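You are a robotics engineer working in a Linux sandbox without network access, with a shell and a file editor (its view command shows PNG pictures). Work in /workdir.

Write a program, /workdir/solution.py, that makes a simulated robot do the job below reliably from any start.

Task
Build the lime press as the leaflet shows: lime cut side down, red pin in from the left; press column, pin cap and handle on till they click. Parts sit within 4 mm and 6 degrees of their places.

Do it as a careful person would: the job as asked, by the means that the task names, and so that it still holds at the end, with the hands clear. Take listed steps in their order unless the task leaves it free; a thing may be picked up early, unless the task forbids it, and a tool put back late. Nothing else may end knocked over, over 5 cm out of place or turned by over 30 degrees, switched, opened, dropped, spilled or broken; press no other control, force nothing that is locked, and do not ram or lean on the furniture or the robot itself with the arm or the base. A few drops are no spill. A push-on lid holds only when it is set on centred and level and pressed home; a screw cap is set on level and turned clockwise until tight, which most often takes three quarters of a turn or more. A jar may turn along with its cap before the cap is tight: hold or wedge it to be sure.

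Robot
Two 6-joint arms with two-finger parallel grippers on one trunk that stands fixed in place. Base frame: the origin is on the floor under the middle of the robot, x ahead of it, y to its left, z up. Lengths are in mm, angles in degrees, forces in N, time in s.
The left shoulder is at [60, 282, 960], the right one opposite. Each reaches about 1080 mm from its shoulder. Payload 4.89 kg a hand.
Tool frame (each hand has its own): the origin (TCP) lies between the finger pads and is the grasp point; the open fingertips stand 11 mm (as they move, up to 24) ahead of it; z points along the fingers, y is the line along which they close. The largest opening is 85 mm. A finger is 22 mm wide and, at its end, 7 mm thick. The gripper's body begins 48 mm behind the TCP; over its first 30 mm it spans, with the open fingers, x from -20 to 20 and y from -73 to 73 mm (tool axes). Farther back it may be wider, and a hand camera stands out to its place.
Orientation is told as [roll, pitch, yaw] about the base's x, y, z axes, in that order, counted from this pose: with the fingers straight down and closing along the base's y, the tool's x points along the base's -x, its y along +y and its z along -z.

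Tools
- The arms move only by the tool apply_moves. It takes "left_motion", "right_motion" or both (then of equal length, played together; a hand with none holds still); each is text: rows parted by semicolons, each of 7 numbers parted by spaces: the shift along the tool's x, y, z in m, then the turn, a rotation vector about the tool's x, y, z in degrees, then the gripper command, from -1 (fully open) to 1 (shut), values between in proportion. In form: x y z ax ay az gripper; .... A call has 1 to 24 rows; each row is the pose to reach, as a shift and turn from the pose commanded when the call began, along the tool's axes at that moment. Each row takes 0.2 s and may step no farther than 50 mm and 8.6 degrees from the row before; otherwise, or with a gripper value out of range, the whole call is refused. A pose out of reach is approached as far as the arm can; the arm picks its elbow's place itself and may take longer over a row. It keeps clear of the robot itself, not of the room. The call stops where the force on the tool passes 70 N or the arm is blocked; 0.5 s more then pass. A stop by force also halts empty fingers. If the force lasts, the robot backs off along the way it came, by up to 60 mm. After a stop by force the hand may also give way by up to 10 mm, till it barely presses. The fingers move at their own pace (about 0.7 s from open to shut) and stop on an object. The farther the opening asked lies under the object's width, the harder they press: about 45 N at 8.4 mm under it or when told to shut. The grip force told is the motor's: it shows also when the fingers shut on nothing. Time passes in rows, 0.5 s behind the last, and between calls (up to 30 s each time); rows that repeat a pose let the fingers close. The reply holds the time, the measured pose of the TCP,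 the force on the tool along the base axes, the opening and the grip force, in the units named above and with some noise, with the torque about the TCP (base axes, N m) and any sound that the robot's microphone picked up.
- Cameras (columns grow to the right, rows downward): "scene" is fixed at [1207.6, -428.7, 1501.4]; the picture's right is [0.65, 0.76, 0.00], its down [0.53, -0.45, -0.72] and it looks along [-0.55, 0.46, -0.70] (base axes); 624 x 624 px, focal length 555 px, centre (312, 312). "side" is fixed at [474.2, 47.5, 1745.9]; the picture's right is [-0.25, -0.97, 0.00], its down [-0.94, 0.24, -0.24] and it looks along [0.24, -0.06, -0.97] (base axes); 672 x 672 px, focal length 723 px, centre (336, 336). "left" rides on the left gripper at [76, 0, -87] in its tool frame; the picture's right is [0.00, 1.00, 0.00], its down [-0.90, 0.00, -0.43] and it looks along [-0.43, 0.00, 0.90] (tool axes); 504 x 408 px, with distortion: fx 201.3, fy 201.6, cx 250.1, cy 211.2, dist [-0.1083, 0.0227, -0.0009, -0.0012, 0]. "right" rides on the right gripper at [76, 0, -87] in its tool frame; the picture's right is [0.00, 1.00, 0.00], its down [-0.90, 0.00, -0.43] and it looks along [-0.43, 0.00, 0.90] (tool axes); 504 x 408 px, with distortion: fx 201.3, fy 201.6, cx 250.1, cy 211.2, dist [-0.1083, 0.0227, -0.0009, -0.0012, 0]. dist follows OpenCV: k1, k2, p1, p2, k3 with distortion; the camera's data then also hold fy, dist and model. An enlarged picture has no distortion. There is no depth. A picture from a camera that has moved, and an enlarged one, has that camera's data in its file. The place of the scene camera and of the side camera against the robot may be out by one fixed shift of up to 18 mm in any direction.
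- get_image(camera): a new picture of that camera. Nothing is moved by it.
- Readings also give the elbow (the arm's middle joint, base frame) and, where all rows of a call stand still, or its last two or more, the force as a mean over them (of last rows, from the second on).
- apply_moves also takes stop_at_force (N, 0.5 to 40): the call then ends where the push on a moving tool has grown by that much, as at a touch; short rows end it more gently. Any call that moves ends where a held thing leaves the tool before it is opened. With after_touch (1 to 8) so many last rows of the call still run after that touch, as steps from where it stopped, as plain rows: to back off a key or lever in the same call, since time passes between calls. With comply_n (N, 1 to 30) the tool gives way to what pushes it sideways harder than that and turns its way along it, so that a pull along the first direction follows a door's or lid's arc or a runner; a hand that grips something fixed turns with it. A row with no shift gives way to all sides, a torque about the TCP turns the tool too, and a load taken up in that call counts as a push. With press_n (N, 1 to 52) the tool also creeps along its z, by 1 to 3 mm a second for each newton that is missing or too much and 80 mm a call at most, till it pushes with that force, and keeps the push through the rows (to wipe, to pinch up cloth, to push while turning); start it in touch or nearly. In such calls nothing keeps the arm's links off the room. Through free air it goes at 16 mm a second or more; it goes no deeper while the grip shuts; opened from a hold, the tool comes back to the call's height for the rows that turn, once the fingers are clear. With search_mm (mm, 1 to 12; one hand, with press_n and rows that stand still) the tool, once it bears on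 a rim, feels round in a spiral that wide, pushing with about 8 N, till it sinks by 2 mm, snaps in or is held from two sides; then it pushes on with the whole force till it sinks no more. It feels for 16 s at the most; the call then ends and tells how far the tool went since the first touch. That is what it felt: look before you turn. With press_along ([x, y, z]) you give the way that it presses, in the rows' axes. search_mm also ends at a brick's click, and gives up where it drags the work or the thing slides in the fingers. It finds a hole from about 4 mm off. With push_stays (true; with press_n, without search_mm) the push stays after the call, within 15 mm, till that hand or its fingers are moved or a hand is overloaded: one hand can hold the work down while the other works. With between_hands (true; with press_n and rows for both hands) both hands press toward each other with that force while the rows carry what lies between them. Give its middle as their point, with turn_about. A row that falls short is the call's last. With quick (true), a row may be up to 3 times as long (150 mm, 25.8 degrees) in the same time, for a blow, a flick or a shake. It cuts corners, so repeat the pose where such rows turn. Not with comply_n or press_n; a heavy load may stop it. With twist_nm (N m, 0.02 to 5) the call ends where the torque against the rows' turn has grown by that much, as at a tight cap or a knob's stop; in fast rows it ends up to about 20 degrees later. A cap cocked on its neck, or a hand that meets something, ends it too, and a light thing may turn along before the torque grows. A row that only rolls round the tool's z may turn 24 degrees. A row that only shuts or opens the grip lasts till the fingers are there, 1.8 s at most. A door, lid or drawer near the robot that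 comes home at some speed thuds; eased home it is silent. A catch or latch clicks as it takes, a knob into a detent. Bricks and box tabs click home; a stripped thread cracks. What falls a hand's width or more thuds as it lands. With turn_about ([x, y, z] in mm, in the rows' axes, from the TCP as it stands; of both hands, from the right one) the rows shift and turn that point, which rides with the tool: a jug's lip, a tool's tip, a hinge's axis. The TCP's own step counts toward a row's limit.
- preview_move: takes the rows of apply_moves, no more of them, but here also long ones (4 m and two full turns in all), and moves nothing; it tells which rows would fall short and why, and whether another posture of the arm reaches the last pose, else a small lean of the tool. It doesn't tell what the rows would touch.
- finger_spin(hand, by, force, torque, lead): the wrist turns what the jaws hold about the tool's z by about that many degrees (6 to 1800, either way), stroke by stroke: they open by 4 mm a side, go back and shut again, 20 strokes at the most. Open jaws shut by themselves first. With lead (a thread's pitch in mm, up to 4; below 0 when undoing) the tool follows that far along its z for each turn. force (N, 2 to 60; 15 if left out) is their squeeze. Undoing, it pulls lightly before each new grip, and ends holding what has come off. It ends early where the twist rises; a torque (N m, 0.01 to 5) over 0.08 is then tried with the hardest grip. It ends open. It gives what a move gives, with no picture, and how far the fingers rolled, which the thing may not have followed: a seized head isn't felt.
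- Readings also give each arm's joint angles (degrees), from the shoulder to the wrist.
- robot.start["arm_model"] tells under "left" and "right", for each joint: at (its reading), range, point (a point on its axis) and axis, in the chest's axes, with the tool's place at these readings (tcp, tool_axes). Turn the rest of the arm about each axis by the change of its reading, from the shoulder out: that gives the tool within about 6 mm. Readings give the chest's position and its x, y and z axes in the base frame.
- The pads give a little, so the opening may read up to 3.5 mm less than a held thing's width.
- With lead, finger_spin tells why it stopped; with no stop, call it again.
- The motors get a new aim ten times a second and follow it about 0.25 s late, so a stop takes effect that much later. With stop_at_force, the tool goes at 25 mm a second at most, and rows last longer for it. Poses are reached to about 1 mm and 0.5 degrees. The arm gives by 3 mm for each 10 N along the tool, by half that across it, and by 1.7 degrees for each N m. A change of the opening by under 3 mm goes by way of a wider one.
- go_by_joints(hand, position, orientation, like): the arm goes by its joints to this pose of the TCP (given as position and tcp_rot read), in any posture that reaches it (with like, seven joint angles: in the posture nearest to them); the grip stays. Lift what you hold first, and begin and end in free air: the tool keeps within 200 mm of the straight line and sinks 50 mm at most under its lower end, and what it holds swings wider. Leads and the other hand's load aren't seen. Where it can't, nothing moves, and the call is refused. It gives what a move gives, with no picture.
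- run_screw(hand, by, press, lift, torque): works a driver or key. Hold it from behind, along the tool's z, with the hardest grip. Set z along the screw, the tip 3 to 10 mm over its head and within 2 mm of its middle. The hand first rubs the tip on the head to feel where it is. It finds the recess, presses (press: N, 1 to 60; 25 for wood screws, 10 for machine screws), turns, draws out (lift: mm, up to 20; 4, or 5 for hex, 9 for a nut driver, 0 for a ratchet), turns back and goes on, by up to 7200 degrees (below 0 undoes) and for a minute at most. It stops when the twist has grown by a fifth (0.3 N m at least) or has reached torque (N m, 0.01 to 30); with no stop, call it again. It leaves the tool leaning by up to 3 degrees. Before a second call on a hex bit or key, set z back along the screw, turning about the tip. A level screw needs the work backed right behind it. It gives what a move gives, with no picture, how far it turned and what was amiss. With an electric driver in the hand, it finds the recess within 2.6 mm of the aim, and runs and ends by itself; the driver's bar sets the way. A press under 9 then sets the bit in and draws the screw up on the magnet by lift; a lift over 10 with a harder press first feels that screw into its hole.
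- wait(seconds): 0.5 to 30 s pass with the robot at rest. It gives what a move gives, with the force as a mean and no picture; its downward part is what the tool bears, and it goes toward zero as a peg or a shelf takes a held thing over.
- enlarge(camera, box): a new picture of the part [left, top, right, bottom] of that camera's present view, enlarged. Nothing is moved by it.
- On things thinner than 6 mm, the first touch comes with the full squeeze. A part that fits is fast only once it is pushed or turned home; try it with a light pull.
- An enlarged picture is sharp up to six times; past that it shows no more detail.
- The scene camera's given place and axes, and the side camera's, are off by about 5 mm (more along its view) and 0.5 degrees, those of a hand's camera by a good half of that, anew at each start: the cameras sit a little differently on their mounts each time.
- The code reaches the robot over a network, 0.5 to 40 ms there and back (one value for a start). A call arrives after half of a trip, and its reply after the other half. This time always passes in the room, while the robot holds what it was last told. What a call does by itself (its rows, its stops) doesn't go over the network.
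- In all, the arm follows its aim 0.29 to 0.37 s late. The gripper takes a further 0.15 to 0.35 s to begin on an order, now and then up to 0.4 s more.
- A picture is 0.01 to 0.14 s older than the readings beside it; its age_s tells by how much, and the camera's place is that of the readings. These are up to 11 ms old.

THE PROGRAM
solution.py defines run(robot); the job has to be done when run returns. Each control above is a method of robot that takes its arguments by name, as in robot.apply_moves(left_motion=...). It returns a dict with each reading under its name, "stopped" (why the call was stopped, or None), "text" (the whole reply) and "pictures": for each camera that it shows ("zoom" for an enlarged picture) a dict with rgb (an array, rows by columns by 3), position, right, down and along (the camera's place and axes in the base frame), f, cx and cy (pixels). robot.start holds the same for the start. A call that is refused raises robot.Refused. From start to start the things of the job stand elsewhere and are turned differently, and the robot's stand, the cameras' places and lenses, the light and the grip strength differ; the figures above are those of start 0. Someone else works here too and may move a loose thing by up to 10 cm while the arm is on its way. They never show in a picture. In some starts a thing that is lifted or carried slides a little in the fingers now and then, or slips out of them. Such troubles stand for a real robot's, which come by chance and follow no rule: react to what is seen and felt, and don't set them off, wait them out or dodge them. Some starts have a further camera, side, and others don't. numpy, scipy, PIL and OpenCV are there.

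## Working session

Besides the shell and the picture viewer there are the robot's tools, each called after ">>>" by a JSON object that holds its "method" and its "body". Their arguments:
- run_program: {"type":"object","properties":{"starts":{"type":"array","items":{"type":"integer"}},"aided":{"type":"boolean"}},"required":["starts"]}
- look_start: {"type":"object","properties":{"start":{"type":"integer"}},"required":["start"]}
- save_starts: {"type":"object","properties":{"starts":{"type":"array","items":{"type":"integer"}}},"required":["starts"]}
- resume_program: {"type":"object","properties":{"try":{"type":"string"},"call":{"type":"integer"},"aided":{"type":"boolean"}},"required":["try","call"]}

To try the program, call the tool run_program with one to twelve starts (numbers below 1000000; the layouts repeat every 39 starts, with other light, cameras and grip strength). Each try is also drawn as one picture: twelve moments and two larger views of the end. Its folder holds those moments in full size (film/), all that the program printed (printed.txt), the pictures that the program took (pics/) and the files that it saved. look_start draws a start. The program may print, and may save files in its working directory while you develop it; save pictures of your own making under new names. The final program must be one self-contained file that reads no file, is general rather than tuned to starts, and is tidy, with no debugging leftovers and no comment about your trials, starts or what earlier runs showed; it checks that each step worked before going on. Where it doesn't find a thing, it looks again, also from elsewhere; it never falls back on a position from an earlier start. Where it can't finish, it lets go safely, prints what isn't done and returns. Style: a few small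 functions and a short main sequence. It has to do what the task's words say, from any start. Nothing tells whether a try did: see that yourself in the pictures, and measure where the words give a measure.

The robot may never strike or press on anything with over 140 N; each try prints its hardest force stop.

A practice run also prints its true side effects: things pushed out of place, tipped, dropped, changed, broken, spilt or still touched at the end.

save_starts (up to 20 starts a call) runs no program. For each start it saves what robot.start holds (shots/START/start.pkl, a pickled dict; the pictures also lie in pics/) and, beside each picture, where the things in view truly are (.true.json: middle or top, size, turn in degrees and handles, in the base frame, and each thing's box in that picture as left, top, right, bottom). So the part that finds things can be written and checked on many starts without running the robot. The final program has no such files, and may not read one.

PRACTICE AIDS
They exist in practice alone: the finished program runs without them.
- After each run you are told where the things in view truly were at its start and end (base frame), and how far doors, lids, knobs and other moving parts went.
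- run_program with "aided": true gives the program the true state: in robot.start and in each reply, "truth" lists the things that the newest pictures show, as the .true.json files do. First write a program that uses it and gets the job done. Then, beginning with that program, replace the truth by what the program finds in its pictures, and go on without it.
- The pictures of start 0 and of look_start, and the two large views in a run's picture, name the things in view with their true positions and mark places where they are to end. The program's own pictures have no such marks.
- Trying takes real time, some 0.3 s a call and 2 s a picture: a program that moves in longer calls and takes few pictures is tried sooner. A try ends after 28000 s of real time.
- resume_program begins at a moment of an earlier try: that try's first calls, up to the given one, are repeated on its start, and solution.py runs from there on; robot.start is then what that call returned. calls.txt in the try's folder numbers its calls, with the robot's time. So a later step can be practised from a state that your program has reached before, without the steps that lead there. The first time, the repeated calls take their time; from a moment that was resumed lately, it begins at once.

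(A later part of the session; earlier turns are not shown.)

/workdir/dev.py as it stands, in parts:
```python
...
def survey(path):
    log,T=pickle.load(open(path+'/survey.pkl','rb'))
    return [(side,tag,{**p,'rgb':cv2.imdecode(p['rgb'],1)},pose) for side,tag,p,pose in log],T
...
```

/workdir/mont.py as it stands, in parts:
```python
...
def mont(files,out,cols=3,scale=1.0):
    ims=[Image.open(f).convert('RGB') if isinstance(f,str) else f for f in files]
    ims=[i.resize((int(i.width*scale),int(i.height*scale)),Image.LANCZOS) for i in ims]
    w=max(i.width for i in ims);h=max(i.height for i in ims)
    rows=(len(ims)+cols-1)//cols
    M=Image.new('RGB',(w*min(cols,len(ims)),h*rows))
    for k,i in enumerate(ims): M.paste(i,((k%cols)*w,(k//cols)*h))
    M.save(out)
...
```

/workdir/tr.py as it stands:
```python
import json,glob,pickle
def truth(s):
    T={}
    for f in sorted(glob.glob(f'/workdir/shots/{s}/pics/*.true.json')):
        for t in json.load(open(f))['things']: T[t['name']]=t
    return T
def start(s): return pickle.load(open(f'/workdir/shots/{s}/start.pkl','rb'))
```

```bash
cd /workdir && cat x_exp.py e7.py e6a.py; cat t1.py; cat mont.py
```

```text
import pickle, base64
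np.set_printoptions(precision=2,suppress=True,linewidth=170)
class Lab:
    def __init__(s,robot,state=None):
        s.r=robot; s.rd=dict(robot.start); s.L=Hand(robot,'left',s.rd); s.R=Hand(robot,'right',s.rd)
        s.mounts={'left':np.zeros(6),'right':np.zeros(6)}; s.P={}; s.held={}; s.log=[]
        for h in (s.L,s.R): h.asked_gap=0 if h.read('grip_force')>5 else h.gap
        if state: s.mounts,s.P,s.held=state
    def save(s,tag): pickle.dump((s.mounts,s.P,s.held),open(tag+'.pkl','wb')); print('SAVED',tag,s.rd['clock']); pickle.dump(s.log,open('log.pkl','wb'))
    def say(s,h,tag=''):
        r=s.rd; k=h.side
        print(tag,k[0],'t',r['clock'],r[k+'_position'],r[k+'_tcp_rot'],'F',r[k+'_ft_force'],'T',r[k+'_wrist_torque'],'gap',r[k+'_finger_gap'],r[k+'_grip_force'],(r['stopped'] or '')[:90],[l[:260] for l in r['text'].split('\n') if not l.startswith(('left_','right_','left joints','right joints','chest','clock','stopped in'))])
    def view(s,h,names,poses=None):
        poses=poses or {}
        P={**s.P,**{n:hh.pose@g for hh in (s.L,s.R) if hh.side in s.held for n,g in [s.held[hh.side]]},**poses}
        pts=np.vstack([apply(P[n],SHAPES[n].points) for n in names])
        pic=h.picture(pts); s.log.append((h.side,names,dict(P),pic,h.pose,h.gap))
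        return pic,P
    def screens(s,h,P,but):
        b=hand_boxes(h.gap)[:7]
        return np.concatenate([apply(h.pose,Shape(*[box(*c.T) for c in b],spacing=50).triangles)]+[apply(p,SHAPES[n].triangles) for n,p in P.items() if n!=but])
    def see(s,h,name,spread=(5,5,1,0,0,5),reaches=(5,4,3,2,1.5,1,.7,.7)):
        pic,P=s.view(h,[name]); v=View(h.side,pic,s.mounts,s.screens(h,P,name))
        p=fit(SHAPES[name],P[name],[v],np.array(spread,float),reaches)
        print('  see',name,difference(P[name],p),'%.2f'%agreement(SHAPES[name],p,[v]))
        return p
    def fly(s,h,goal,z=930,gap=None):
        up=lambda p:shift(0,0,max(0,z-p[2,3]))@p
        h.move(up(h.pose),up(goal),goal,gap=gap)
    def park(s,h): s.fly(h,G((390,{'left':380,'right':-285}[h.side],1100)))
    def aim(s,h,target,R,dist,off=12):
        C=R@CAMERA; ray=(C@turn(X,off))[:3,2]
        return shift(np.asarray(target)-dist*ray-C[:3,3])@R
    def calibrate(s,h):
        views=[]; B=s.P['base']; sg=SIDES[h.side]
        for yaw,tilt,d in ((-90*sg,0,270),(0,0,270),(0,30,260),(90*sg,0,270),(130*sg,0,300)):
            s.fly(h,s.aim(h,apply(B,(0,0,17)),G((0,0,0),yaw,tilt),d),z=950)
            pic,P=s.view(h,['base']); views.append(View(h.side,pic,s.mounts,s.screens(h,P,'base')))
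        s.P['base']=fit(SHAPES['base'],B,views,np.array([5,5,1,0,0,3.]),(12,12,8,6,4,3,2,1,1,1),[h.side])
        print('calib',h.side,s.mounts[h.side],difference(B,s.P['base']),[round(agreement(SHAPES['base'],s.P['base'],[v]),2) for v in views])
    def pick(s,h,name,g,width,close=0,lift=50,z=930,open_by=16):
        s.fly(h,s.P[name]@g@shift(0,0,-80),gap=85,z=z)
        s.P[name]=s.see(h,name)
        h.move(s.P[name]@g@shift(0,0,-30),gap=min(85,width+open_by))
        h.move(s.P[name]@g@shift(0,0,-3),step=10); h.settle(s.P[name]@g); s.say(h,'at')
        before=s.P.pop(name); held=inv(h.pose)@before; held[1,3]=inv(g)[1,3]; print('  held vs plan',difference(inv(g),held))
        s.held[h.side]=(name,held)
        h.set_gap(close); s.say(h,'shut')
        try: h.move(shift(0,0,lift)@h.pose,step=20)
        except Trouble as e: print(e); h.play([h.pose]*3)
        s.say(h,'lift')
        if h.gap<width-8:
            print('LOST'); s.held.pop(h.side); s.P[name]=before; h.set_gap(85); h.move(shift(0,0,40)@h.pose); s.P[name]=s.see(h,name,(15,15,1,0,0,15),(15,12,8,5,3,2,1))
            return s.pick(h,name,g,width,close,lift,z,open_by)
        s.see(h,name,(1.5,1.5,1.5,2,2,2),(2,1.5,1,.7,.7))
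    def off(s,h,Q,tag=''):
        print('  off',tag,difference(Q,h.pose@s.held[h.side][1]))
    def release(s,h,gap,back=70):
        n,g=s.held.pop(h.side); s.P[n]=h.pose@g
        h.set_gap(gap); h.move(h.pose@shift(0,0,-back),step=20)
    def true(s,*names):
        T={t['name']:t for t in s.r.wait(seconds=.5).get('truth',[])}
        for n in names:
            for k,t in T.items():
                if k==NAMES[n]: print('  TRUE',k,t['centre'],t['yaw'],t['tilt'],t['foot_top_z'])
NAMES={'base':'press base','column':'press column','beaker':'juice beaker','bracket':'ring bracket','funnel':'press funnel','strainer':'press strainer','lime':'key lime half','lever':'press lever','pin':'pivot pin','cap':'pin cap','handle':'lever handle'}
def G(p,yaw=0,tilt=0): return shift(p)@turn(Z,yaw)@turn(Y,-tilt)@DOWN
def from_truth(T):
    P={}
    for n,k in NAMES.items():
        if k not in T: continue
        t=T[k]; c=np.array(t['centre'],float); foot=t['foot_top_z'][0]; R=turn(Z,t['yaw']+90)
        if n in('pin','cap','handle','lever'):
            if n in('pin','cap'): R=turn(Z,t['yaw']-90)
            P[n]=shift(c)@R@shift({'pin':(0,14,0),'cap':(0,8,0),'handle':(35,0,0),'lever':(57,0,4.5)}[n])
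        else: P[n]=shift(c[0],c[1],745 if foot>743 else 740)@R@shift(43.5*(n=='bracket'),0,0)
    return P
def press(s,h,d,force,search=None,n=4):
    o=dict(press_n=force,press_along=(h.pose[:3,:3].T@unit(d)).round(5).tolist())
    if search: o['search_mm']=search
    t=s.rd['clock']; h.play([h.pose]*n,**o); s.say(h,'press%s %.1fs'%(force,s.rd['clock']-t))
def relsee(s,h,target):
    n,g=s.held[h.side]
    pic,P=s.view(h,[n]); out=[]
    v=View(h.side,pic,s.mounts,s.screens(h,P,n)); p=fit(SHAPES[n],P[n],[v],np.array([1.5,1.5,1.5,1,1,1.]),(2,1.5,1,.7,.7)); print('  held',n,difference(P[n],p),'%.2f'%agreement(SHAPES[n],p,[v]))
    pic,P=s.view(h,[target]); v=View(h.side,pic,s.mounts,s.screens(h,P,target)); q=fit(SHAPES[target],P[target],[v],np.array([1.5,1.5,1.5,.2,.2,1.]),(2,1.5,1,.7,.7)); print('  target',target,difference(P[target],q),'%.2f'%agreement(SHAPES[target],q,[v]))
    return p,q
def put(s,h,target,rel,above,force=6,search=4,z=930,gap=60,back=70,err=(0,0,0),hover=15):
    n,g=s.held[h.side]
    s.fly(h,shift(0,0,above+hover)@s.P[target]@rel@inv(g),z=z)
    p,q=relsee(s,h,target); s.P[target]=q; g=inv(h.pose)@p; s.held[h.side]=n,g; Q=q@rel
    if n in('beaker','funnel','strainer','lime'): Q=Q@turn(Z,heading((inv(Q)@p)[:3,0]))
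    h.move(shift(0,0,above)@Q@shift(err)@inv(g),step=10); s.off(h,Q,'pre')
    press(s,h,-Z,force,search); s.off(h,Q)
    s.release(h,gap,back)
def facing(s,n,yaw=0): s.P[n]=shift(s.P[n][:3,3])@turn(Z,yaw)
def settle(h,goal,d,tol=.45):
    for i in range(5):
        h.move(goal,step=10); e=goal[:3,3]-h.pose[:3,3]
        if norm(np.cross(e,d))<tol: break
    print('  settled',i,e)
def put(s,h,target,rel,above,force=6,search=4,z=930,gap=60,back=70,err=(0,0,0),hover=15,tol=1.5,comply=None,d=-Z,click=0):
    n,g=s.held[h.side]
    s.fly(h,shift(-d*(above+hover))@s.P[target]@rel@inv(g),z=z)
    p,q=relsee(s,h,target); s.P[target]=q; g=inv(h.pose)@p; s.held[h.side]=n,g; Q=q@rel
    if n in('beaker','funnel','strainer','lime'): Q=Q@turn(Z,heading((inv(Q)@p)[:3,0]))
    settle(h,shift(-d*above)@Q@shift(err)@inv(g),d); s.off(h,Q,'pre')
    left=lambda:(Q[:3,3]-(h.pose@g)[:3,3])@d
    o={'comply_n':comply} if comply else {}
    h.play(between(h.side,h.pose,shift(d*(left()+2))@h.pose,4),stop_at_force=5,**o); s.say(h,'feel'); s.off(h,Q)
    for i in range(3):
        if left()<tol: break
        press(s,h,d,force,search); s.off(h,Q)
    if left()>tol+2: s.save('stuck'); raise Trouble('stuck')
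    if gap: s.release(h,gap,back)

def inhand(s,h,v,n,g):
    T=h.pose; pivot=T@shift(0,0,10)
    guesses=[pivot@turn(Y,a)@inv(pivot)@T@g for a in (-15,-10,-5,0,5,10,15)]
    p=search(SHAPES[n],guesses,[v],lattice(T[:3,0],T[:3,2],16,2),2,np.array([2,2,2,2,2,2.]))
    print('  held',n,'tool-frame change',difference(pivot,p@inv(T@g)@pivot),'%.2f'%agreement(SHAPES[n],p,[v])); return p
def relsee(s,h,target):
    n,g=s.held[h.side]
    pic,P=s.view(h,[n]); p=inhand(s,h,View(h.side,pic,s.mounts,s.screens(h,P,n)),n,g); s.held[h.side]=n,inv(h.pose)@p
    pic,P=s.view(h,[target]); v=View(h.side,pic,s.mounts,s.screens(h,P,target)); q=fit(SHAPES[target],P[target],[v],np.array([1.5,1.5,1.5,.2,.2,1.]),(2,1.5,1,.7,.7)); print('  target',target,difference(P[target],q),'%.2f'%agreement(SHAPES[target],q,[v]))
    return p,q
def run(robot):
    s=Lab(robot); T={t['name']:t for t in robot.start['truth']}; log=[]
    def snap(h,tag,p):
        log.append((h.side,tag,{k:(v if k!='rgb' else cv2.imencode('.png',v)[1]) for k,v in p.items()},h.pose)); T.update({t['name']:t for t in h.last.get('truth',[])})
    def zoom(h,box): h.last=robot.enlarge(camera=h.side,box=box); return h.last['pictures']['zoom']
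    for x,tilt in ((560,0),(770,8)):
        for h in (s.L,s.R):
            R=G((0,0,0),0,tilt); h.move(shift(np.array((x,190*SIDES[h.side],1150))-(R@CAMERA)[:3,3])@R)
        for h in (s.L,s.R):
            for box in ([0,0,309,250],[195,0,504,250]): snap(h,'survey',zoom(h,box))
    s.P=from_truth(T); B=s.P['base']
    if CALIB:
        s.L.move(G((360,285,1100))); s.R.move(G((360,-285,1100)))
        for h in (s.L,s.R):
            sg=SIDES[h.side]; c=np.array([min(B[0,3]-30,740),B[1,3]+70*sg,750])
            for yaw,tilt in ((0,25),(-90*sg,20),(0,-15),(90*sg,20),(135*sg,0)):
                g=s.aim(h,c,G((0,0,0),yaw,tilt),300)
                g=shift(0,0,max(0,945-g[2,3]))@g
                if not reachable(h.side,g,10): print('unreachable',h.side,yaw,tilt,posture(h.side,g)); continue
                try: h.move(g)
                except Trouble as e: print(e,h.side,yaw,tilt,posture(h.side,g)); continue
                snap(h,'wide',h.picture(c+np.array([(a,b,0) for a in(-130,130) for b in (-130,130)])))
                for n in ['base',{'left':'bracket','right':'lever'}[h.side],{'left':'pin','right':'handle'}[h.side]]:
                    snap(h,n,h.picture(apply(s.P[n],SHAPES[n].points)))
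            h.move(G((360,285*sg,1100)))
    pickle.dump((log,T),open('survey.pkl','wb'))
def tipG(tip,yaw,tilt,gap): return G(tip,yaw,tilt)@shift(0,0,-fingertip(gap))
def endgame(s):
    L,R=s.L,s.R
    s.pick(L,'pin',tipG((0,11.7,-4.2),-90,28,22),22,open_by=12)
    d=-s.P['column'][:3,1]
    put(s,L,'column',shift(0,15,133),47,force=8,search=3,z=960,gap=None,d=d,hover=10,tol=1.5); s.true('pin','lever','column'); s.save('pin')
    s.pick(R,'cap',tipG((0,-12.5,-4.2),90,28,22),22,open_by=12)
    put(s,R,'column',shift(0,-15,133),17,force=8,search=3,z=960,gap=None,d=-d,hover=15,tol=3); s.true('cap','pin'); s.say(L,'L')
    press(s,R,-d,20,None,6); s.say(L,'L'); s.true('cap','pin','column','base'); press(s,R,-d,2,None,6)
    s.release(R,34,60); s.true('cap','pin'); s.save('cap')
    s.pick(R,'handle',tipG((-35,0,-5.5),0,0,24),24,open_by=12)
    s.P['lever']=s.P['lever']; d=s.P['lever'][:3,0]
    put(s,R,'lever',shift(-100,0,0)@turn(X,15),29,force=8,search=3,z=960,gap=None,d=d,hover=10,tol=3); s.true('handle','lever'); s.say(L,'L')
    press(s,R,d,20,None,6); s.say(L,'L'); s.true('handle','lever','column','base'); press(s,R,d,2,None,6)
    s.release(R,36,60); s.release(L,34,60); s.true(*NAMES); s.save('end')
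def spin(s):
    h=s.R; B=s.P['base']; s.park(s.L)
    g=tipG((21.5,0,12.8),90,0,36)
    if posture('right',B@g)[2]<0: pass
    s.fly(h,B@g@shift(0,0,-60),gap=46); s.view(h,['base']); print(posture('right',h.pose))
    h.move(B@g@shift(0,0,-10)); h.feel(B@g@shift(0,0,3),6); s.say(h,'down'); print(difference(B@g,h.pose))
    h.move(shift(0,0,.5)@h.pose); h.set_gap(0); s.say(h,'shut'); s.view(h,['base']); s.true('base')
    p=h.pose
    c=shift(B[:3,3]); sg=1 if posture('right',p)[2]*posture('right',turn(Z,5)@p)[2]>0 and abs(posture('right',p@turn(Z,-5))[2])<abs(posture('right',p)[2]) else -1
    for k in range(1,7):
        h.play([c@turn(Z,sg*a)@inv(c)@p for a in np.arange(30*k-25,30*k+1,5)]); s.say(h,'turn'); s.true('base')
    h.set_gap(46); h.move(shift(0,0,80)@h.pose); s.view(h,['base']); s.true('base'); s.save('spun')
def run(robot):
    s=Lab(robot); s.P=from_truth({t['name']:t for t in robot.start['truth']})
    try:
        if abs(s.P['base'][0,3]-657)<3:
            s.P=STATE[1]; first(s); lever(s); endgame(s)
        else: spin(s)
    finally: s.save('last')
from tr import *
import numpy as np
for s in range(39):
    T=truth(s); S=start(s)
    f=lambda n:(lambda t:'%4d %4d%s'%(t['centre'][0],t['centre'][1],'^' if t['foot_top_z'][0]>743 else ' '))(T[n]) if n in T else '    ?     '
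    print('%2d'%s,'tr',f('left press parts tray'),'B',f('press base'),'%4d'%((T['press base']['yaw']+90+180)%360-180),'col',f('press column'),'bea',f('juice beaker'),'bra',f('ring bracket'),'fun',f('press funnel'),'str',f('press strainer'),'lim',f('key lime half'), np.round(S['chest position']).astype(int) if abs(S['chest position'][2]-960)>1 else '')
print(start(0)['arm_model'])
import sys
from PIL import Image
def mont(files,out,cols=3,scale=1.0):
    ims=[Image.open(f).convert('RGB') if isinstance(f,str) else f for f in files]
    ims=[i.resize((int(i.width*scale),int(i.height*scale)),Image.LANCZOS) for i in ims]
    w=max(i.width for i in ims);h=max(i.height for i in ims)
    rows=(len(ims)+cols-1)//cols
    M=Image.new('RGB',(w*min(cols,len(ims)),h*rows))
    for k,i in enumerate(ims): M.paste(i,((k%cols)*w,(k//cols)*h))
    M.save(out)
if __name__=='__main__':
    mont(sys.argv[4:],sys.argv[1],int(sys.argv[2]),float(sys.argv[3]))
```

```bash
cd /workdir && cat e3.py; ls runs shots | head -120; python3 t1.py | head -60
```

```text
def first(s):
    L,R=s.L,s.R
    s.mounts={'left':np.array([0.97,0.55,2.77,-0.02,0.13,0.34]),'right':np.array([-1.42,-1.57,-0.5,-0.21,0.03,0.1])}
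    s.park(R); facing(s,'column',7)
    s.pick(L,'column',G((0,0,112),-90),30)
    put(s,L,'base',shift(55,0,6.5),14,force=15,gap=None)
    h=L; press(s,h,-Z,20,None,5); Q=s.P['base']@shift(55,0,6); s.off(h,Q)
    press(s,h,-Z,3,None,5)
    s.release(h,50); s.P['column']=Q; s.P['base']=s.see(L,'base',(3,3,.5,0,0,2)); s.P['column']=s.P['base']@shift(55,0,6); s.true('base','column'); s.park(L); s.save('column')
    facing(s,'beaker'); s.pick(R,'beaker',G((0,0,46),-60,12),49)
    put(s,R,'base',shift(-20,0,12),9,4,gap=62,back=110); s.park(R)
    s.pick(L,'bracket',G((0,0,35),0),39)
    put(s,L,'column',shift(0,0,75.5),72,z=970,gap=52,back=90,comply=2)
    s.P['bracket']=s.see(L,'bracket',(2,2,2,1,1,2))
    facing(s,'funnel'); s.pick(L,'funnel',G((0,0,23+18),0),59,open_by=14)
    put(s,L,'bracket',shift(-75,0,-10.3),16,force=4,gap=70,back=70,hover=20,tol=3)
    s.P['funnel']=s.see(L,'funnel',(2,2,2,1,1,0)); s.park(L)
    facing(s,'strainer'); s.pick(R,'strainer',G((0,0,8.5+20.6),0),51,open_by=14)
    put(s,R,'funnel',shift(0,0,25),10,force=4,gap=62,back=70,tol=2.5)
    s.P['strainer']=s.see(R,'strainer',(2,2,2,1,1,0))
    facing(s,'lime'); s.pick(R,'lime',G((0,0,6+22.2),0),42,close=37,open_by=14)
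    put(s,R,'strainer',shift(0,0,10.4),8,force=3,gap=54,back=70,tol=2.5)
    s.P['lime']=s.see(R,'lime',(2,2,2,0,0,0)); s.save('lime')
def lever(s):
    L,R=s.L,s.R
    s.pick(R,'lever',G((-42,0,-5+24)),12,open_by=16)
    h=R;n='lever';d=-Z; g=s.held['right'][1]
    s.fly(h,s.P['column']@shift(30,-70,180)@inv(g),z=960)
    p,q=relsee(s,h,'column'); s.P['column']=q; g=inv(h.pose)@p; s.held[h.side]=n,g; Q=q@shift(0,0,133)
    h.move(shift(0,0,45)@Q@inv(g)); settle(h,shift(0,0,24)@Q@inv(g),d); s.off(h,Q,'pre'); s.save('prelever')
    h.feel(shift(0,0,-30)@h.pose,3); s.say(h,'feel'); s.off(h,Q)
    press(s,h,d,4,None,8); s.off(h,Q); s.true('lever','lime')
    s.see(R,'lever',(1,1,2,1,5,1))
    s.release(h,28,60)
    s.P['lever']=s.see(R,'lever',(3,2,3,2,5,2)); print(difference(s.P['column'],s.P['lever'])); s.true('lever','lime','column'); s.park(R)
    s.save('lever')
runs:
003_start0
004_start1
005_start0
006_start0
007_start0
008_start0
008_start21
008_start30
009_start0
010_start0
011_start38
012_start38
013_start38
014_start38
015_start38
016_start38
017_start38
018_start38
019_start38
020_start38
021_start38
022_start38
023_start38
024_start32
024_start38
025_start32
025_start38
026_start42
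026_start50
026_start53
026_start59
026_start66
026_start69
027_start102
027_start103
027_start109
027_start110
027_start111
027_start116
027_start82
027_start86
027_start90
027_start97

shots:
0
1
10
11
12
13
14
15
16
17
18
19
2
20
21
22
23
24
25
26
27
28
29
3
30
31
32
33
34
35
36
37
38
39
4
5
6
7
8
9
 0 tr  762  210  B  803   11   -11 col  638   41  bea  814 -309  bra  732  260^ fun  952  211  str  706 -361  lim  635  -40  
 1 tr  712  110  B  762  -88   166 col  879   91  bea  563 -418  bra  832  270  fun  780  152^ str  618  -90  lim  634 -338^ 
 2 tr  712  160  B  764  -50    -2 col  771  302  bea  769 -276^ bra  664  200^ fun  780  202^ str  601 -396  lim  725 -404  
 3 tr     ?      B  874  -32   165 col  738   14  bea 1051 -295  bra  814  200^ fun 1027   51  str  795 -399  lim 1034 -190  
 4 tr  862  160  B  893  -33    -3 col 1054  217  bea  944 -275^ bra  814  200^ fun  903   86  str  839 -294^ lim  718 -374  
 5 tr  812  210  B  858   15    15 col  716  -24  bea  890 -204^ bra  764  250^ fun  876  365  str  890 -308  lim  667 -309  
 6 tr  762  210  B  748   -5    -2 col  919  160  bea  844 -225^ bra  714  250^ fun  839  132  str  916   13  lim  777 -362  
 7 tr  662  160  B  673  -31   -12 col  807  221  bea  812 -358  bra  773  308  fun  610  332  str  593 -292^ lim  621 -413  
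 8 tr  762  160  B  849  -37    -8 col  668  -58  bea  619 -380  bra  714  200^ fun  918  184  str  920 -154  lim  715 -289^ 
 9 tr  811  211  B  810    7     5 col  964  -43  bea  973 -183  bra  831  219^ fun  923  189^ str  880 -344  lim  799 -380  
10 tr  862  210  B  794   15    -9 col  847  166^ bea  836 -241^ bra  814  250^ fun  883  343  str 1016 -298  lim  822 -364  
11 tr  812  160  B  743  -34  -159 col  972  144  bea  862 -276^ bra  764  200^ fun  806  316  str  900 -404  lim  798 -412  
12 tr  862  160  B  889  -24     4 col  903  330  bea 1041 -324  bra  814  200^ fun 1024   96  str  941 -277^ lim  845 -353  
13 tr  812  210  B  832    7    10 col  802  350  bea  834 -218^ bra  764  250^ fun  970  281  str  851 -354  lim  694   13  
14 tr  712  210  B  725   14    -6 col  879   45  bea  705 -356  bra  661  349  fun  738  167  str  744 -202^ lim  793 -356  
15 tr  712  210  B  747   29    -7 col  874  195  bea  584 -330  bra  664  250^ fun  600   28  str  833 -308  lim  736 -336  
16 tr  762  210  B  783   25    -5 col  630   88  bea  799 -337  bra  714  250^ fun  874  364  str  720 -248^ lim  629 -314  
17 tr  762  110  B  802  -78     0 col  948  188  bea  652 -423  bra  764   90^ fun  921   52  str  769 -407  lim  640 -121  
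18 tr  762  160  B  779  -50     3 col  762  276  bea  738 -366  bra  714  200^ fun  887  284  str  776 -254^ lim  944 -203  
19 tr  862  210  B  851   14   163 col  787  347  bea  922 -243^ bra  814  250^ fun 1023  283  str  834 -376  lim 1014 -294  
20 tr  712  110  B  769  -71     4 col  778  286  bea  818 -411  bra  664  150^ fun  780  152^ str  633  -75  lim  678 -478  
21 tr  712  210  B  753   25    -2 col  594   81  bea  877 -171  bra  664  250^ fun  673  378  str  829 -307  lim  607  -16  
22 tr  662  160  B  682  -37   171 col  551    0  bea  830 -279  bra  614  200^ fun  580  295  str  837 -176  lim  661 -409  
23 tr  712  210  B  772   -4     0 col  701  167^ bea  738 -200^ bra  664  250^ fun  834  340  str  718 -363  lim  819 -329  
24 tr  712  160  B  733  -36     4 col  717  283  bea  765 -382  bra  664  200^ fun  865  151  str  722 -275^ lim  570 -355  
25 tr  712  210  B  736   25     4 col  819  179^ bea  573  -42  bra  664  250^ fun  779  351  str  901 -207  lim  562   34  
26 tr  762  210  B  779   15    -5 col  917  323  bea  780 -191^ bra  714  250^ fun  800  354  str  604  -32  lim  733 -356  
27 tr  862  160  B  963  -28    13 col  884   92^ bea  896 -379  bra  814  200^ fun  801   13  str  741  -94  lim  932 -267^ 
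28 tr  712  210  B  696   19     3 col  819  144^ bea  807 -234^ bra  664  250^ fun  871   43  str  733 -328  lim  594 -318  
29 tr  762  210  B  768   30     2 col  921   44  bea  829 -333  bra  714  250^ fun  869  288^ str  947 -294  lim  655 -347  
30 tr  612  110  B  559  -82  -168 col  615   83^ bea  605 -464  bra  608  280  fun  769    9  str  785 -287  lim  643 -318^ 
31 tr  812  110  B  805  -80   179 col  809  257  bea  998 -365  bra  764  150^ fun  974  142  str  866 -454  lim  776 -449  
32 tr  612  210  B  706   10  -177 col  772  131  bea  490 -341  bra  564  250^ fun  760  268  str  802 -286  lim  684 -349  
33 tr     ?      B  851  -85   -11 col  873   60^ bea 1028 -149  bra  814  150^ fun 1022  147  str  740 -446  lim  882 -339^ 
34 tr  762  210  B  810    0    -5 col  928  365  bea  844 -225^ bra  714  250^ fun  649   14  str  766 -246^ lim  711 -328  
35 tr  712  110  B  732  -90     0 col  560   40  bea  603 -119  bra  664  150^ fun  741  235  str  786 -344^ lim  559 -376  
36 tr  812  210  B  803   35     1 col  958   29  bea  906 -330  bra  764  250^ fun  971  308  str  888 -208^ lim  734 -330  
37 tr  712  210  B  737    6    -8 col  563  134  bea  877 -274  bra  664  250^ fun  871  273  str  663 -378  lim  774 -337  
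38 tr  612  210  B  657   21    -5 col  708  338  bea  668 -355  bra  564  250^ fun  507  -16  str  582 -332  lim  461 -136  
{'left': {'at': [0.06, 11.33, 0.0, 93.4, 104.73, 89.98, 0.07], 'range': [[-170.0, 170.0], [-95.0, 112.0], [0.0, 0.0], [2.0, 164.0], [-66.0, 273.0], [-170.0, 170.0], [-175.0, 175.0]], 'point': [[60.0, 420.0, 0.0], [59.9, 282.0, 0.0], [59.9, 282.0, 0.0], [143.5, 412.9, 416.7], [522.6, 412.5, 317.1], [522.4, 285.5, 317.1], [622.5, 285.4, 217.1]], 'axis': [[0.0, 0.0, -1.0], [0.0011, 1.0, 0.0], [0.0, 0.0, 0.0], [0.0011, 1.0, 0.0], [-0.0011, -1.0, 0.0], [1.0, -0.0011, 0.0001], [-0.0001, 0.0003, 1.0]], 'slides': [False, False, False, False, False, False, False], 'tcp': [622.5, 285.3, 75.0], 'tool_axes': [[-1.0, -0.0002, -0.0001], [-0.0002, 1.0, -0.0003], [0.0001, -0.0003, -1.0]]}, 'right': {'at': [-0.02, -7.85, 0.0, 112.09, 104.24, 89.99, -0.02], 'range': [[-170.0, 170.0], [-95.0, 112.0], [0.0, 0.0], [2.0, 164.0], [-66.0, 273.0], [-170.0, 170.0], [-175.0, 175.0]], 'point': [[60.0, -420.0, 0.0], [60.1, -282.0, 0.0], [60.1, -282.0, 0.0], [2.0, -413.0, 421.0], [381.9, -413.1, 324.6], [382.0, -286.1, 324.6], [482.0, -286.2, 224.6]], 'axis': [[0.0, 0.0, 1.0], [0.0004, 1.0, 0.0], [0.0, 0.0, 0.0], [0.0004, 1.0, 0.0], [-0.0004, -1.0, 0.0], [-1.0, 0.0004, -0.0001], [0.0001, 0.0001, -1.0]], 'slides': [False, False, False, False, False, False, False], 'tcp': [482.0, -286.1, 82.6], 'tool_axes': [[-1.0, 0.0, -0.0001], [0.0, 1.0, 0.0001], [0.0001, 0.0001, -1.0]]}}
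```

View /workdir/start0/pics/000_scene.png

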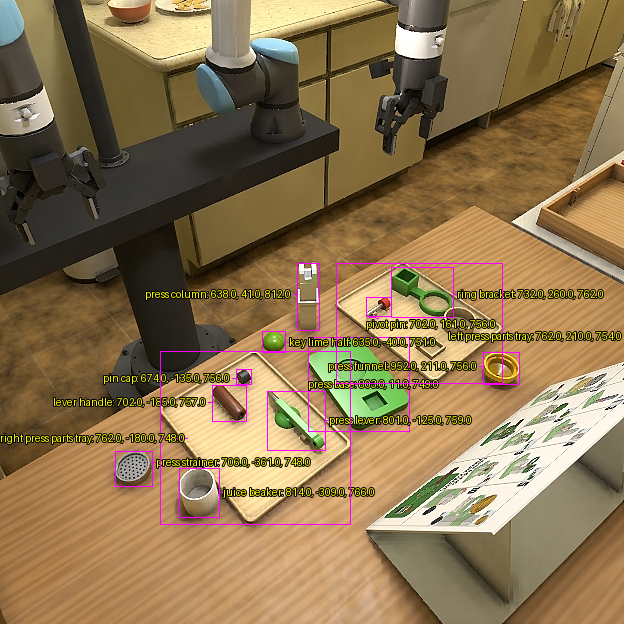

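```bash
cd /workdir && time OMP_NUM_THREADS=1 python3 t7.py
```

```text
load 1.2975540161132812
_start42
 bas 0.57 leaflet!!: [-100.   -2.    4.] 4 [(0.16, 0.25), (0.1, 0.22)] 1.0s
 lef 0.45 rig 0.42 bra 0.42 lev 0.36 lime: NONE [(0.05, 0.09)] funnel: NONE [] pin!!: [ 3.  1. 14.] 1 [(0.39, 0.55)] 1.2s
 han 0.52 beaker!!: [-1.  6. 15.] 0 [(0.4, 0.52), (0.24, 0.3), (0.1, 0.26), (0.28, 0.26)] 0.4s
 strainer!!: [ 2.  9. 13.] 0 [(0.29, 0.46), (0.06, 0.2)] 0.3s
 column!!: [ 5.  1. 13.] 3 [(0.16, 0.63), (0.08, 0.61), (0.24, 0.57), (0.1, 0.53)] 1.2s
 cap 0.45
_start50
 bas 0.45 leaflet!!: [  2. -41.  -0.] -1 [(0.12, 0.36), (0.29, 0.34), (0.18, 0.29)] 1.2s
 lef 0.41 rig 0.46 bra 0.42 lever!!: [-16.  -2.  -6.] 0 [(0.32, 0.63)] 2.1s
 lime!!: [-5. -4. 15.] 0 [(0.45, 0.66)] 0.1s
 fun 0.43 pin 0.38 handle!!: [-3. -6. 12.] 1 [(0.4, 0.61), (0.21, 0.41), (0.19, 0.36), (0.12, 0.24)] 2.8s
 bea 0.28 strainer!!: [-5. -5. 13.] 0 [(0.49, 0.63), (0.2, 0.6)] 0.3s
 col 0.26 cap!!: [ 75. -11.  -2.] -7 [(0.3, 0.68), (0.29, 0.41), (0.3, 0.3)] 1.4s

_start53
 bas 0.49 leaflet!!: [27. 12. -1.] 12 [(0.18, 0.5)] 0.7s
 lef 0.44 rig 0.37 bra 0.36 lev 0.41 lim 0.47 fun 0.42 pin 0.38 han 0.49 beaker!!: [ 40. 155.   1.] 0 [(0.24, 0.45), (0.1, 0.34), (0.11, 0.33), (0.09, 0.3)] 0.5s
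 strainer!!: [183. 177.  -0.] 0 [(0.13, 0.54), (0.09, 0.39), (0.13, 0.38), (0.11, 0.35)] 0.4s
 column!!: [-254.  447.    7.] -18 [(0.15, 0.65), (0.09, 0.61), (0.11, 0.55), (0.09, 0.55)] 1.0s
 cap!!: [333.  55.  -4.] 11 [(0.26, 0.71), (0.22, 0.69), (0.25, 0.54), (0.3, 0.46)] 1.6s

_start59
 bas 0.49 leaflet!!: [ 91. -18.   2.] -7 [(0.2, 0.54), (0.2, 0.48)] 0.8s
 lef 0.37 rig 0.39 bra 0.35 lev 0.42 lim 0.65 fun 0.37 pin 0.41 han 0.49 bea 0.40 str 0.43 column!!: [ 107. -546.   -1.] 79 [(0.14, 0.58), (0.09, 0.52), (0.12, 0.5), (0.12, 0.5)] 1.1s
 cap!!: [302. 360.   3.] -11 [(0.37, 0.66), (0.38, 0.66), (0.24, 0.6), (0.26, 0.56)] 1.6s

_start66
 bas 0.46 lef 0.45 rig 0.39 bra 0.42 lev 0.40 lim 0.61 fun 0.45 pin 0.40 han 0.57 bea 0.45 str 0.48 col 0.29 cap 0.50
_start69
 bas 0.45 lea 0.26 left tray!!: [37. 30. -6.] 180 [(0.31, 0.76)] 1.0s
 rig 0.32 bra 0.35 lev 0.38 lim 0.47 fun 0.32 pin!!: [ 8. -0.  1.] -11 [(0.26, 0.45)] 0.8s
 han 0.33 bea 0.42 str 0.33 col 0.21 cap!!: [-92.  83.  -4.] 45 [(0.13, 0.39), (0.13, 0.38), (0.07, 0.29), (0.09, 0.28)] 1.4s

start102
 bas 0.39 lea 0.23 lef 0.42 rig 0.41 bra 0.41 lev 0.41 lime!!: [ 2. -5. 11.] 0 [(0.69, 0.6)] 0.2s
 fun 0.37 pin 0.37 han 0.45 bea 0.26 str 0.38 col 0.31 cap 0.34
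start103
 bas 0.53 lea 0.30 lef 0.46 rig 0.39 bra 0.45 lev 0.38 lim 0.45 fun 0.43 pin 0.36 han 0.39 bea 0.35 str 0.37 col 0.48 cap 0.29
start109
 bas 0.50 lea 0.26 lef 0.33 rig 0.30 bra 0.38 lev 0.45 lim 0.70 fun 0.49 pin 0.34 han 0.45 bea 0.44 str 0.32 column!!: [-7. -9. -5.] -1 [(0.31, 0.77), (0.07, 0.4), (0.08, 0.37), (0.06, 0.35)] 0.9s
 cap 0.34
start110
 bas 0.53 lea 0.17 lef 0.46 rig 0.38 bra 0.34 lev 0.36 lim 0.40 funnel!!: [ 3. -0.  8.] -12 [(0.43, 0.7), (0.17, 0.33), (0.13, 0.29)] 2.5s
 pin 0.35 han 0.45 bea 0.42 str 0.33 column!!: [-209.  353.    9.] -59 [(0.1, 0.68), (0.14, 0.67), (0.14, 0.65), (0.07, 0.62)] 1.0s
 cap 0.29
start111
 bas 0.50 leaflet!!: [-101.    9.   -0.] -8 [(0.14, 0.28), (0.12, 0.27), (0.13, 0.22)] 0.9s
 lef 0.35 rig 0.43 bra 0.39 lev 0.43 lime!!: [-3.  4. 11.] 0 [(0.54, 0.72)] 0.2s
 funnel!!: [-6.  6. 15.] 1 [(0.36, 0.73), (0.2, 0.42), (0.15, 0.34), (0.15, 0.33)] 2.3s
 pin 0.37 han 0.49 beaker!!: [-294. -299.   12.] 0 [(0.13, 0.35), (0.09, 0.21), (0.11, 0.2), (0.06, 0.18)] 0.4s
 strainer!!: [174. 434.  12.] 0 [(0.12, 0.34), (0.09, 0.22)] 0.3s
 column!!: [-82. 363.  10.] 22 [(0.13, 0.51), (0.08, 0.44), (0.08, 0.38), (0.08, 0.38)] 0.8s
 cap 0.40
start116
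 bas 0.62 lea 0.16 lef 0.39 rig 0.41 bra 0.44 lev 0.37 lim 0.57 fun 0.56 pin 0.38 han 0.45 bea 0.43 str 0.47 column!!: [-240. -487.   13.] -9 [(0.14, 0.69), (0.12, 0.67), (0.14, 0.65), (0.13, 0.64)] 0.8s
 cap!!: [ 4. -2.  5.] 85 [(0.16, 0.43), (0.33, 0.41), (0.09, 0.38), (0.11, 0.36)] 1.3s

_start82
 bas 0.51 leaflet!!: [ 2. 78.  1.] -0 [(0.16, 0.41), (0.27, 0.38)] 0.6s
 lef 0.46 rig 0.32 bra 0.49 lev 0.36 lim 0.58 fun 0.33 pin 0.35 han 0.52 bea 0.36 str 0.37 column!!: [-264.  255.    6.] 31 [(0.18, 0.63), (0.08, 0.59), (0.09, 0.51), (0.08, 0.5)] 0.7s
 cap!!: [308. -92.  11.] -14 [(0.25, 0.73), (0.22, 0.6), (0.36, 0.48), (0.33, 0.45)] 1.6s

_start86
 bas 0.51 lea 0.34 lef 0.44 rig 0.48 bra 0.45 lev 0.46 lim 0.60 fun 0.42 pin 0.41 han 0.52 bea 0.50 str 0.40 col 0.39 cap 0.49
_start90
 bas 0.60 leaflet!!: [-110.   -3.   -1.] -5 [(0.13, 0.23), (0.08, 0.22)] 0.8s
 lef 0.42 rig 0.40 bra 0.35 lev 0.39 lime!!: [ 2.  1. 15.] 0 [(0.48, 0.52)] 0.3s
 funnel: NONE [(0.04, 0.1)] pin 0.36 handle!!: [ 3.  1. 14.] -0 [(0.5, 0.59)] 0.9s
 beaker!!: [ 1.  1. 17.] 0 [(0.42, 0.47), (0.16, 0.38)] 0.3s
 strainer!!: [ 1.  1. 15.] 0 [(0.37, 0.62), (0.11, 0.3)] 0.4s
 column!!: [ 4. -1. 12.] -0 [(0.15, 0.65), (0.07, 0.55), (0.33, 0.5), (0.09, 0.48)] 0.9s
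 cap!!: [ 3.  0. 13.] -5 [(0.4, 0.32), (0.2, 0.27)] 1.0s

_start97
 bas 0.43 leaflet!!: [-53.  34.  -6.] -5 [(0.21, 0.43), (0.19, 0.4)] 0.8s
 lef 0.45 rig 0.45 bra 0.45 lev 0.42 lime!!: [-6.  5. 11.] 0 [(0.5, 0.61)] 0.2s
 fun 0.49 pin 0.36 handle!!: [-5.  4. 11.] 1 [(0.49, 0.59), (0.19, 0.36)] 1.3s
 bea 0.39 str 0.26 column!!: [  3. 150.  15.] 54 [(0.08, 0.62), (0.13, 0.61), (0.12, 0.6), (0.09, 0.53)] 0.8s
 cap!!: [-5.  3. 11.] -1 [(0.18, 0.56), (0.32, 0.5), (0.34, 0.4), (0.24, 0.33)] 1.6s

real	2m30.315s
user	4m42.278s
sys	0m1.937s
```

```bash
cd /workdir && cat > /tmp/a.py <<'E'
from dev import *
log,T=survey('runs/026_start42')
mont([Image.fromarray(p['rgb']) for s,t,p,q in log[:8]],'v/a.png',4,0.7)
print([ (s,t,p['rgb'].shape,round(p['f'])) for s,t,p,q in log])
for k,t in T.items(): print(k,{a:b for a,b in t.items() if a not in('name','box')})
E
cp /tmp/a.py ./ta.py; python3 ta.py
```

```text
[('left', 'survey', (408, 504, 3), 288), ('left', 'survey', (408, 504, 3), 286), ('right', 'survey', (408, 504, 3), 288), ('right', 'survey', (408, 504, 3), 286), ('left', 'survey', (408, 504, 3), 288), ('left', 'survey', (408, 504, 3), 286), ('right', 'survey', (408, 504, 3), 288), ('right', 'survey', (408, 504, 3), 286), ('left', 'wide', (408, 504, 3), 355), ('left', 'base', (408, 504, 3), 1015), ('left', 'bracket', (408, 504, 3), 978), ('left', 'pin', (408, 504, 3), 1174), ('left', 'wide', (408, 504, 3), 360), ('left', 'base', (408, 504, 3), 736), ('left', 'bracket', (408, 504, 3), 496), ('left', 'pin', (408, 504, 3), 1080), ('left', 'wide', (408, 504, 3), 358), ('left', 'base', (408, 504, 3), 516), ('left', 'bracket', (408, 504, 3), 1177), ('left', 'pin', (408, 504, 3), 1187), ('left', 'wide', (408, 504, 3), 271), ('left', 'base', (408, 504, 3), 359), ('left', 'bracket', (408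, 504, 3), 916), ('left', 'pin', (408, 504, 3), 1147), ('right', 'wide', (408, 504, 3), 355), ('right', 'base', (408, 504, 3), 999), ('right', 'lever', (408, 504, 3), 1181), ('right', 'handle', (408, 504, 3), 1138), ('right', 'wide', (408, 504, 3), 360), ('right', 'base', (408, 504, 3), 765), ('right', 'lever', (408, 504, 3), 703), ('right', 'handle', (408, 504, 3), 954), ('right', 'wide', (408, 504, 3), 398), ('right', 'base', (408, 504, 3), 605), ('right', 'lever', (408, 504, 3), 807), ('right', 'handle', (408, 504, 3), 1128), ('right', 'wide', (408, 504, 3), 358), ('right', 'base', (408, 504, 3), 510), ('right', 'lever', (408, 504, 3), 998), ('right', 'handle', (408, 504, 3), 1180), ('right', 'wide', (408, 504, 3), 270), ('right', 'base', (408, 504, 3), 399), ('right', 'lever', (408, 504, 3), 754), ('right', 'handle', (408, 504, 3), 1119)]
press base {'centre': [874.0, -32.0, 749.0], 'size': [110.0, 170.0, 18.0], 'yaw': 75.0, 'tilt': 0, 'foot_top_z': [740.0, 757.0]}
juice beaker {'centre': [1051.0, -295.0, 766.0], 'size': [49.0, 49.0, 52.0], 'yaw': 129.0, 'tilt': 0, 'foot_top_z': [740.0, 792.0]}
ring bracket {'centre': [814.0, 200.0, 762.0], 'size': [63.0, 126.0, 34.0], 'yaw': -90.0, 'tilt': 0, 'foot_top_z': [745.0, 779.0]}
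press funnel {'centre': [1027.0, 51.0, 756.0], 'size': [58.0, 58.0, 32.0], 'yaw': 102.0, 'tilt': 0, 'foot_top_z': [740.0, 772.0]}
press strainer {'centre': [795.0, -399.0, 748.0], 'size': [50.0, 50.0, 16.0], 'yaw': -95.0, 'tilt': 0, 'foot_top_z': [740.0, 756.0]}
key lime half {'centre': [1034.0, -190.0, 751.0], 'size': [42.0, 42.0, 22.0], 'yaw': 46.0, 'tilt': 0, 'foot_top_z': [740.0, 762.0]}
press lever {'centre': [901.0, -175.0, 759.0], 'size': [42.0, 28.0, 134.0], 'yaw': -90.0, 'tilt': 90, 'foot_top_z': [745.0, 773.0]}
pivot pin {'centre': [802.0, 111.0, 756.0], 'size': [22.0, 22.0, 56.0], 'yaw': 90.0, 'tilt': 90, 'foot_top_z': [745.0, 767.0]}
press column {'centre': [738.0, 14.0, 812.0], 'size': [38.0, 38.0, 145.0], 'yaw': -169.0, 'tilt': 0, 'foot_top_z': [740.0, 885.0]}
pin cap {'centre': [774.0, -185.0, 756.0], 'size': [22.0, 22.0, 16.0], 'yaw': 92.0, 'tilt': 90, 'foot_top_z': [745.0, 767.0]}
lever handle {'centre': [802.0, -235.0, 757.0], 'size': [24.0, 24.0, 70.0], 'yaw': -90.0, 'tilt': 90, 'foot_top_z': [745.0, 769.0]}
right press parts tray {'centre': [862.0, -230.0, 748.0], 'size': [200.0, 260.0, 16.0], 'yaw': -90.0, 'tilt': 0, 'foot_top_z': [740.0, 756.0]}
left press parts tray {'centre': [862.0, 160.0, 754.0], 'size': [200.0, 260.0, 28.0], 'yaw': -90.0, 'tilt': 0, 'foot_top_z': [740.0, 768.0]}
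lime press leaflet {'centre': [1190.0, -18.0, 873.0], 'size': [420.0, 193.0, 265.0], 'yaw': -94.0, 'tilt': 0, 'foot_top_z': [740.0, 1005.0]}
```

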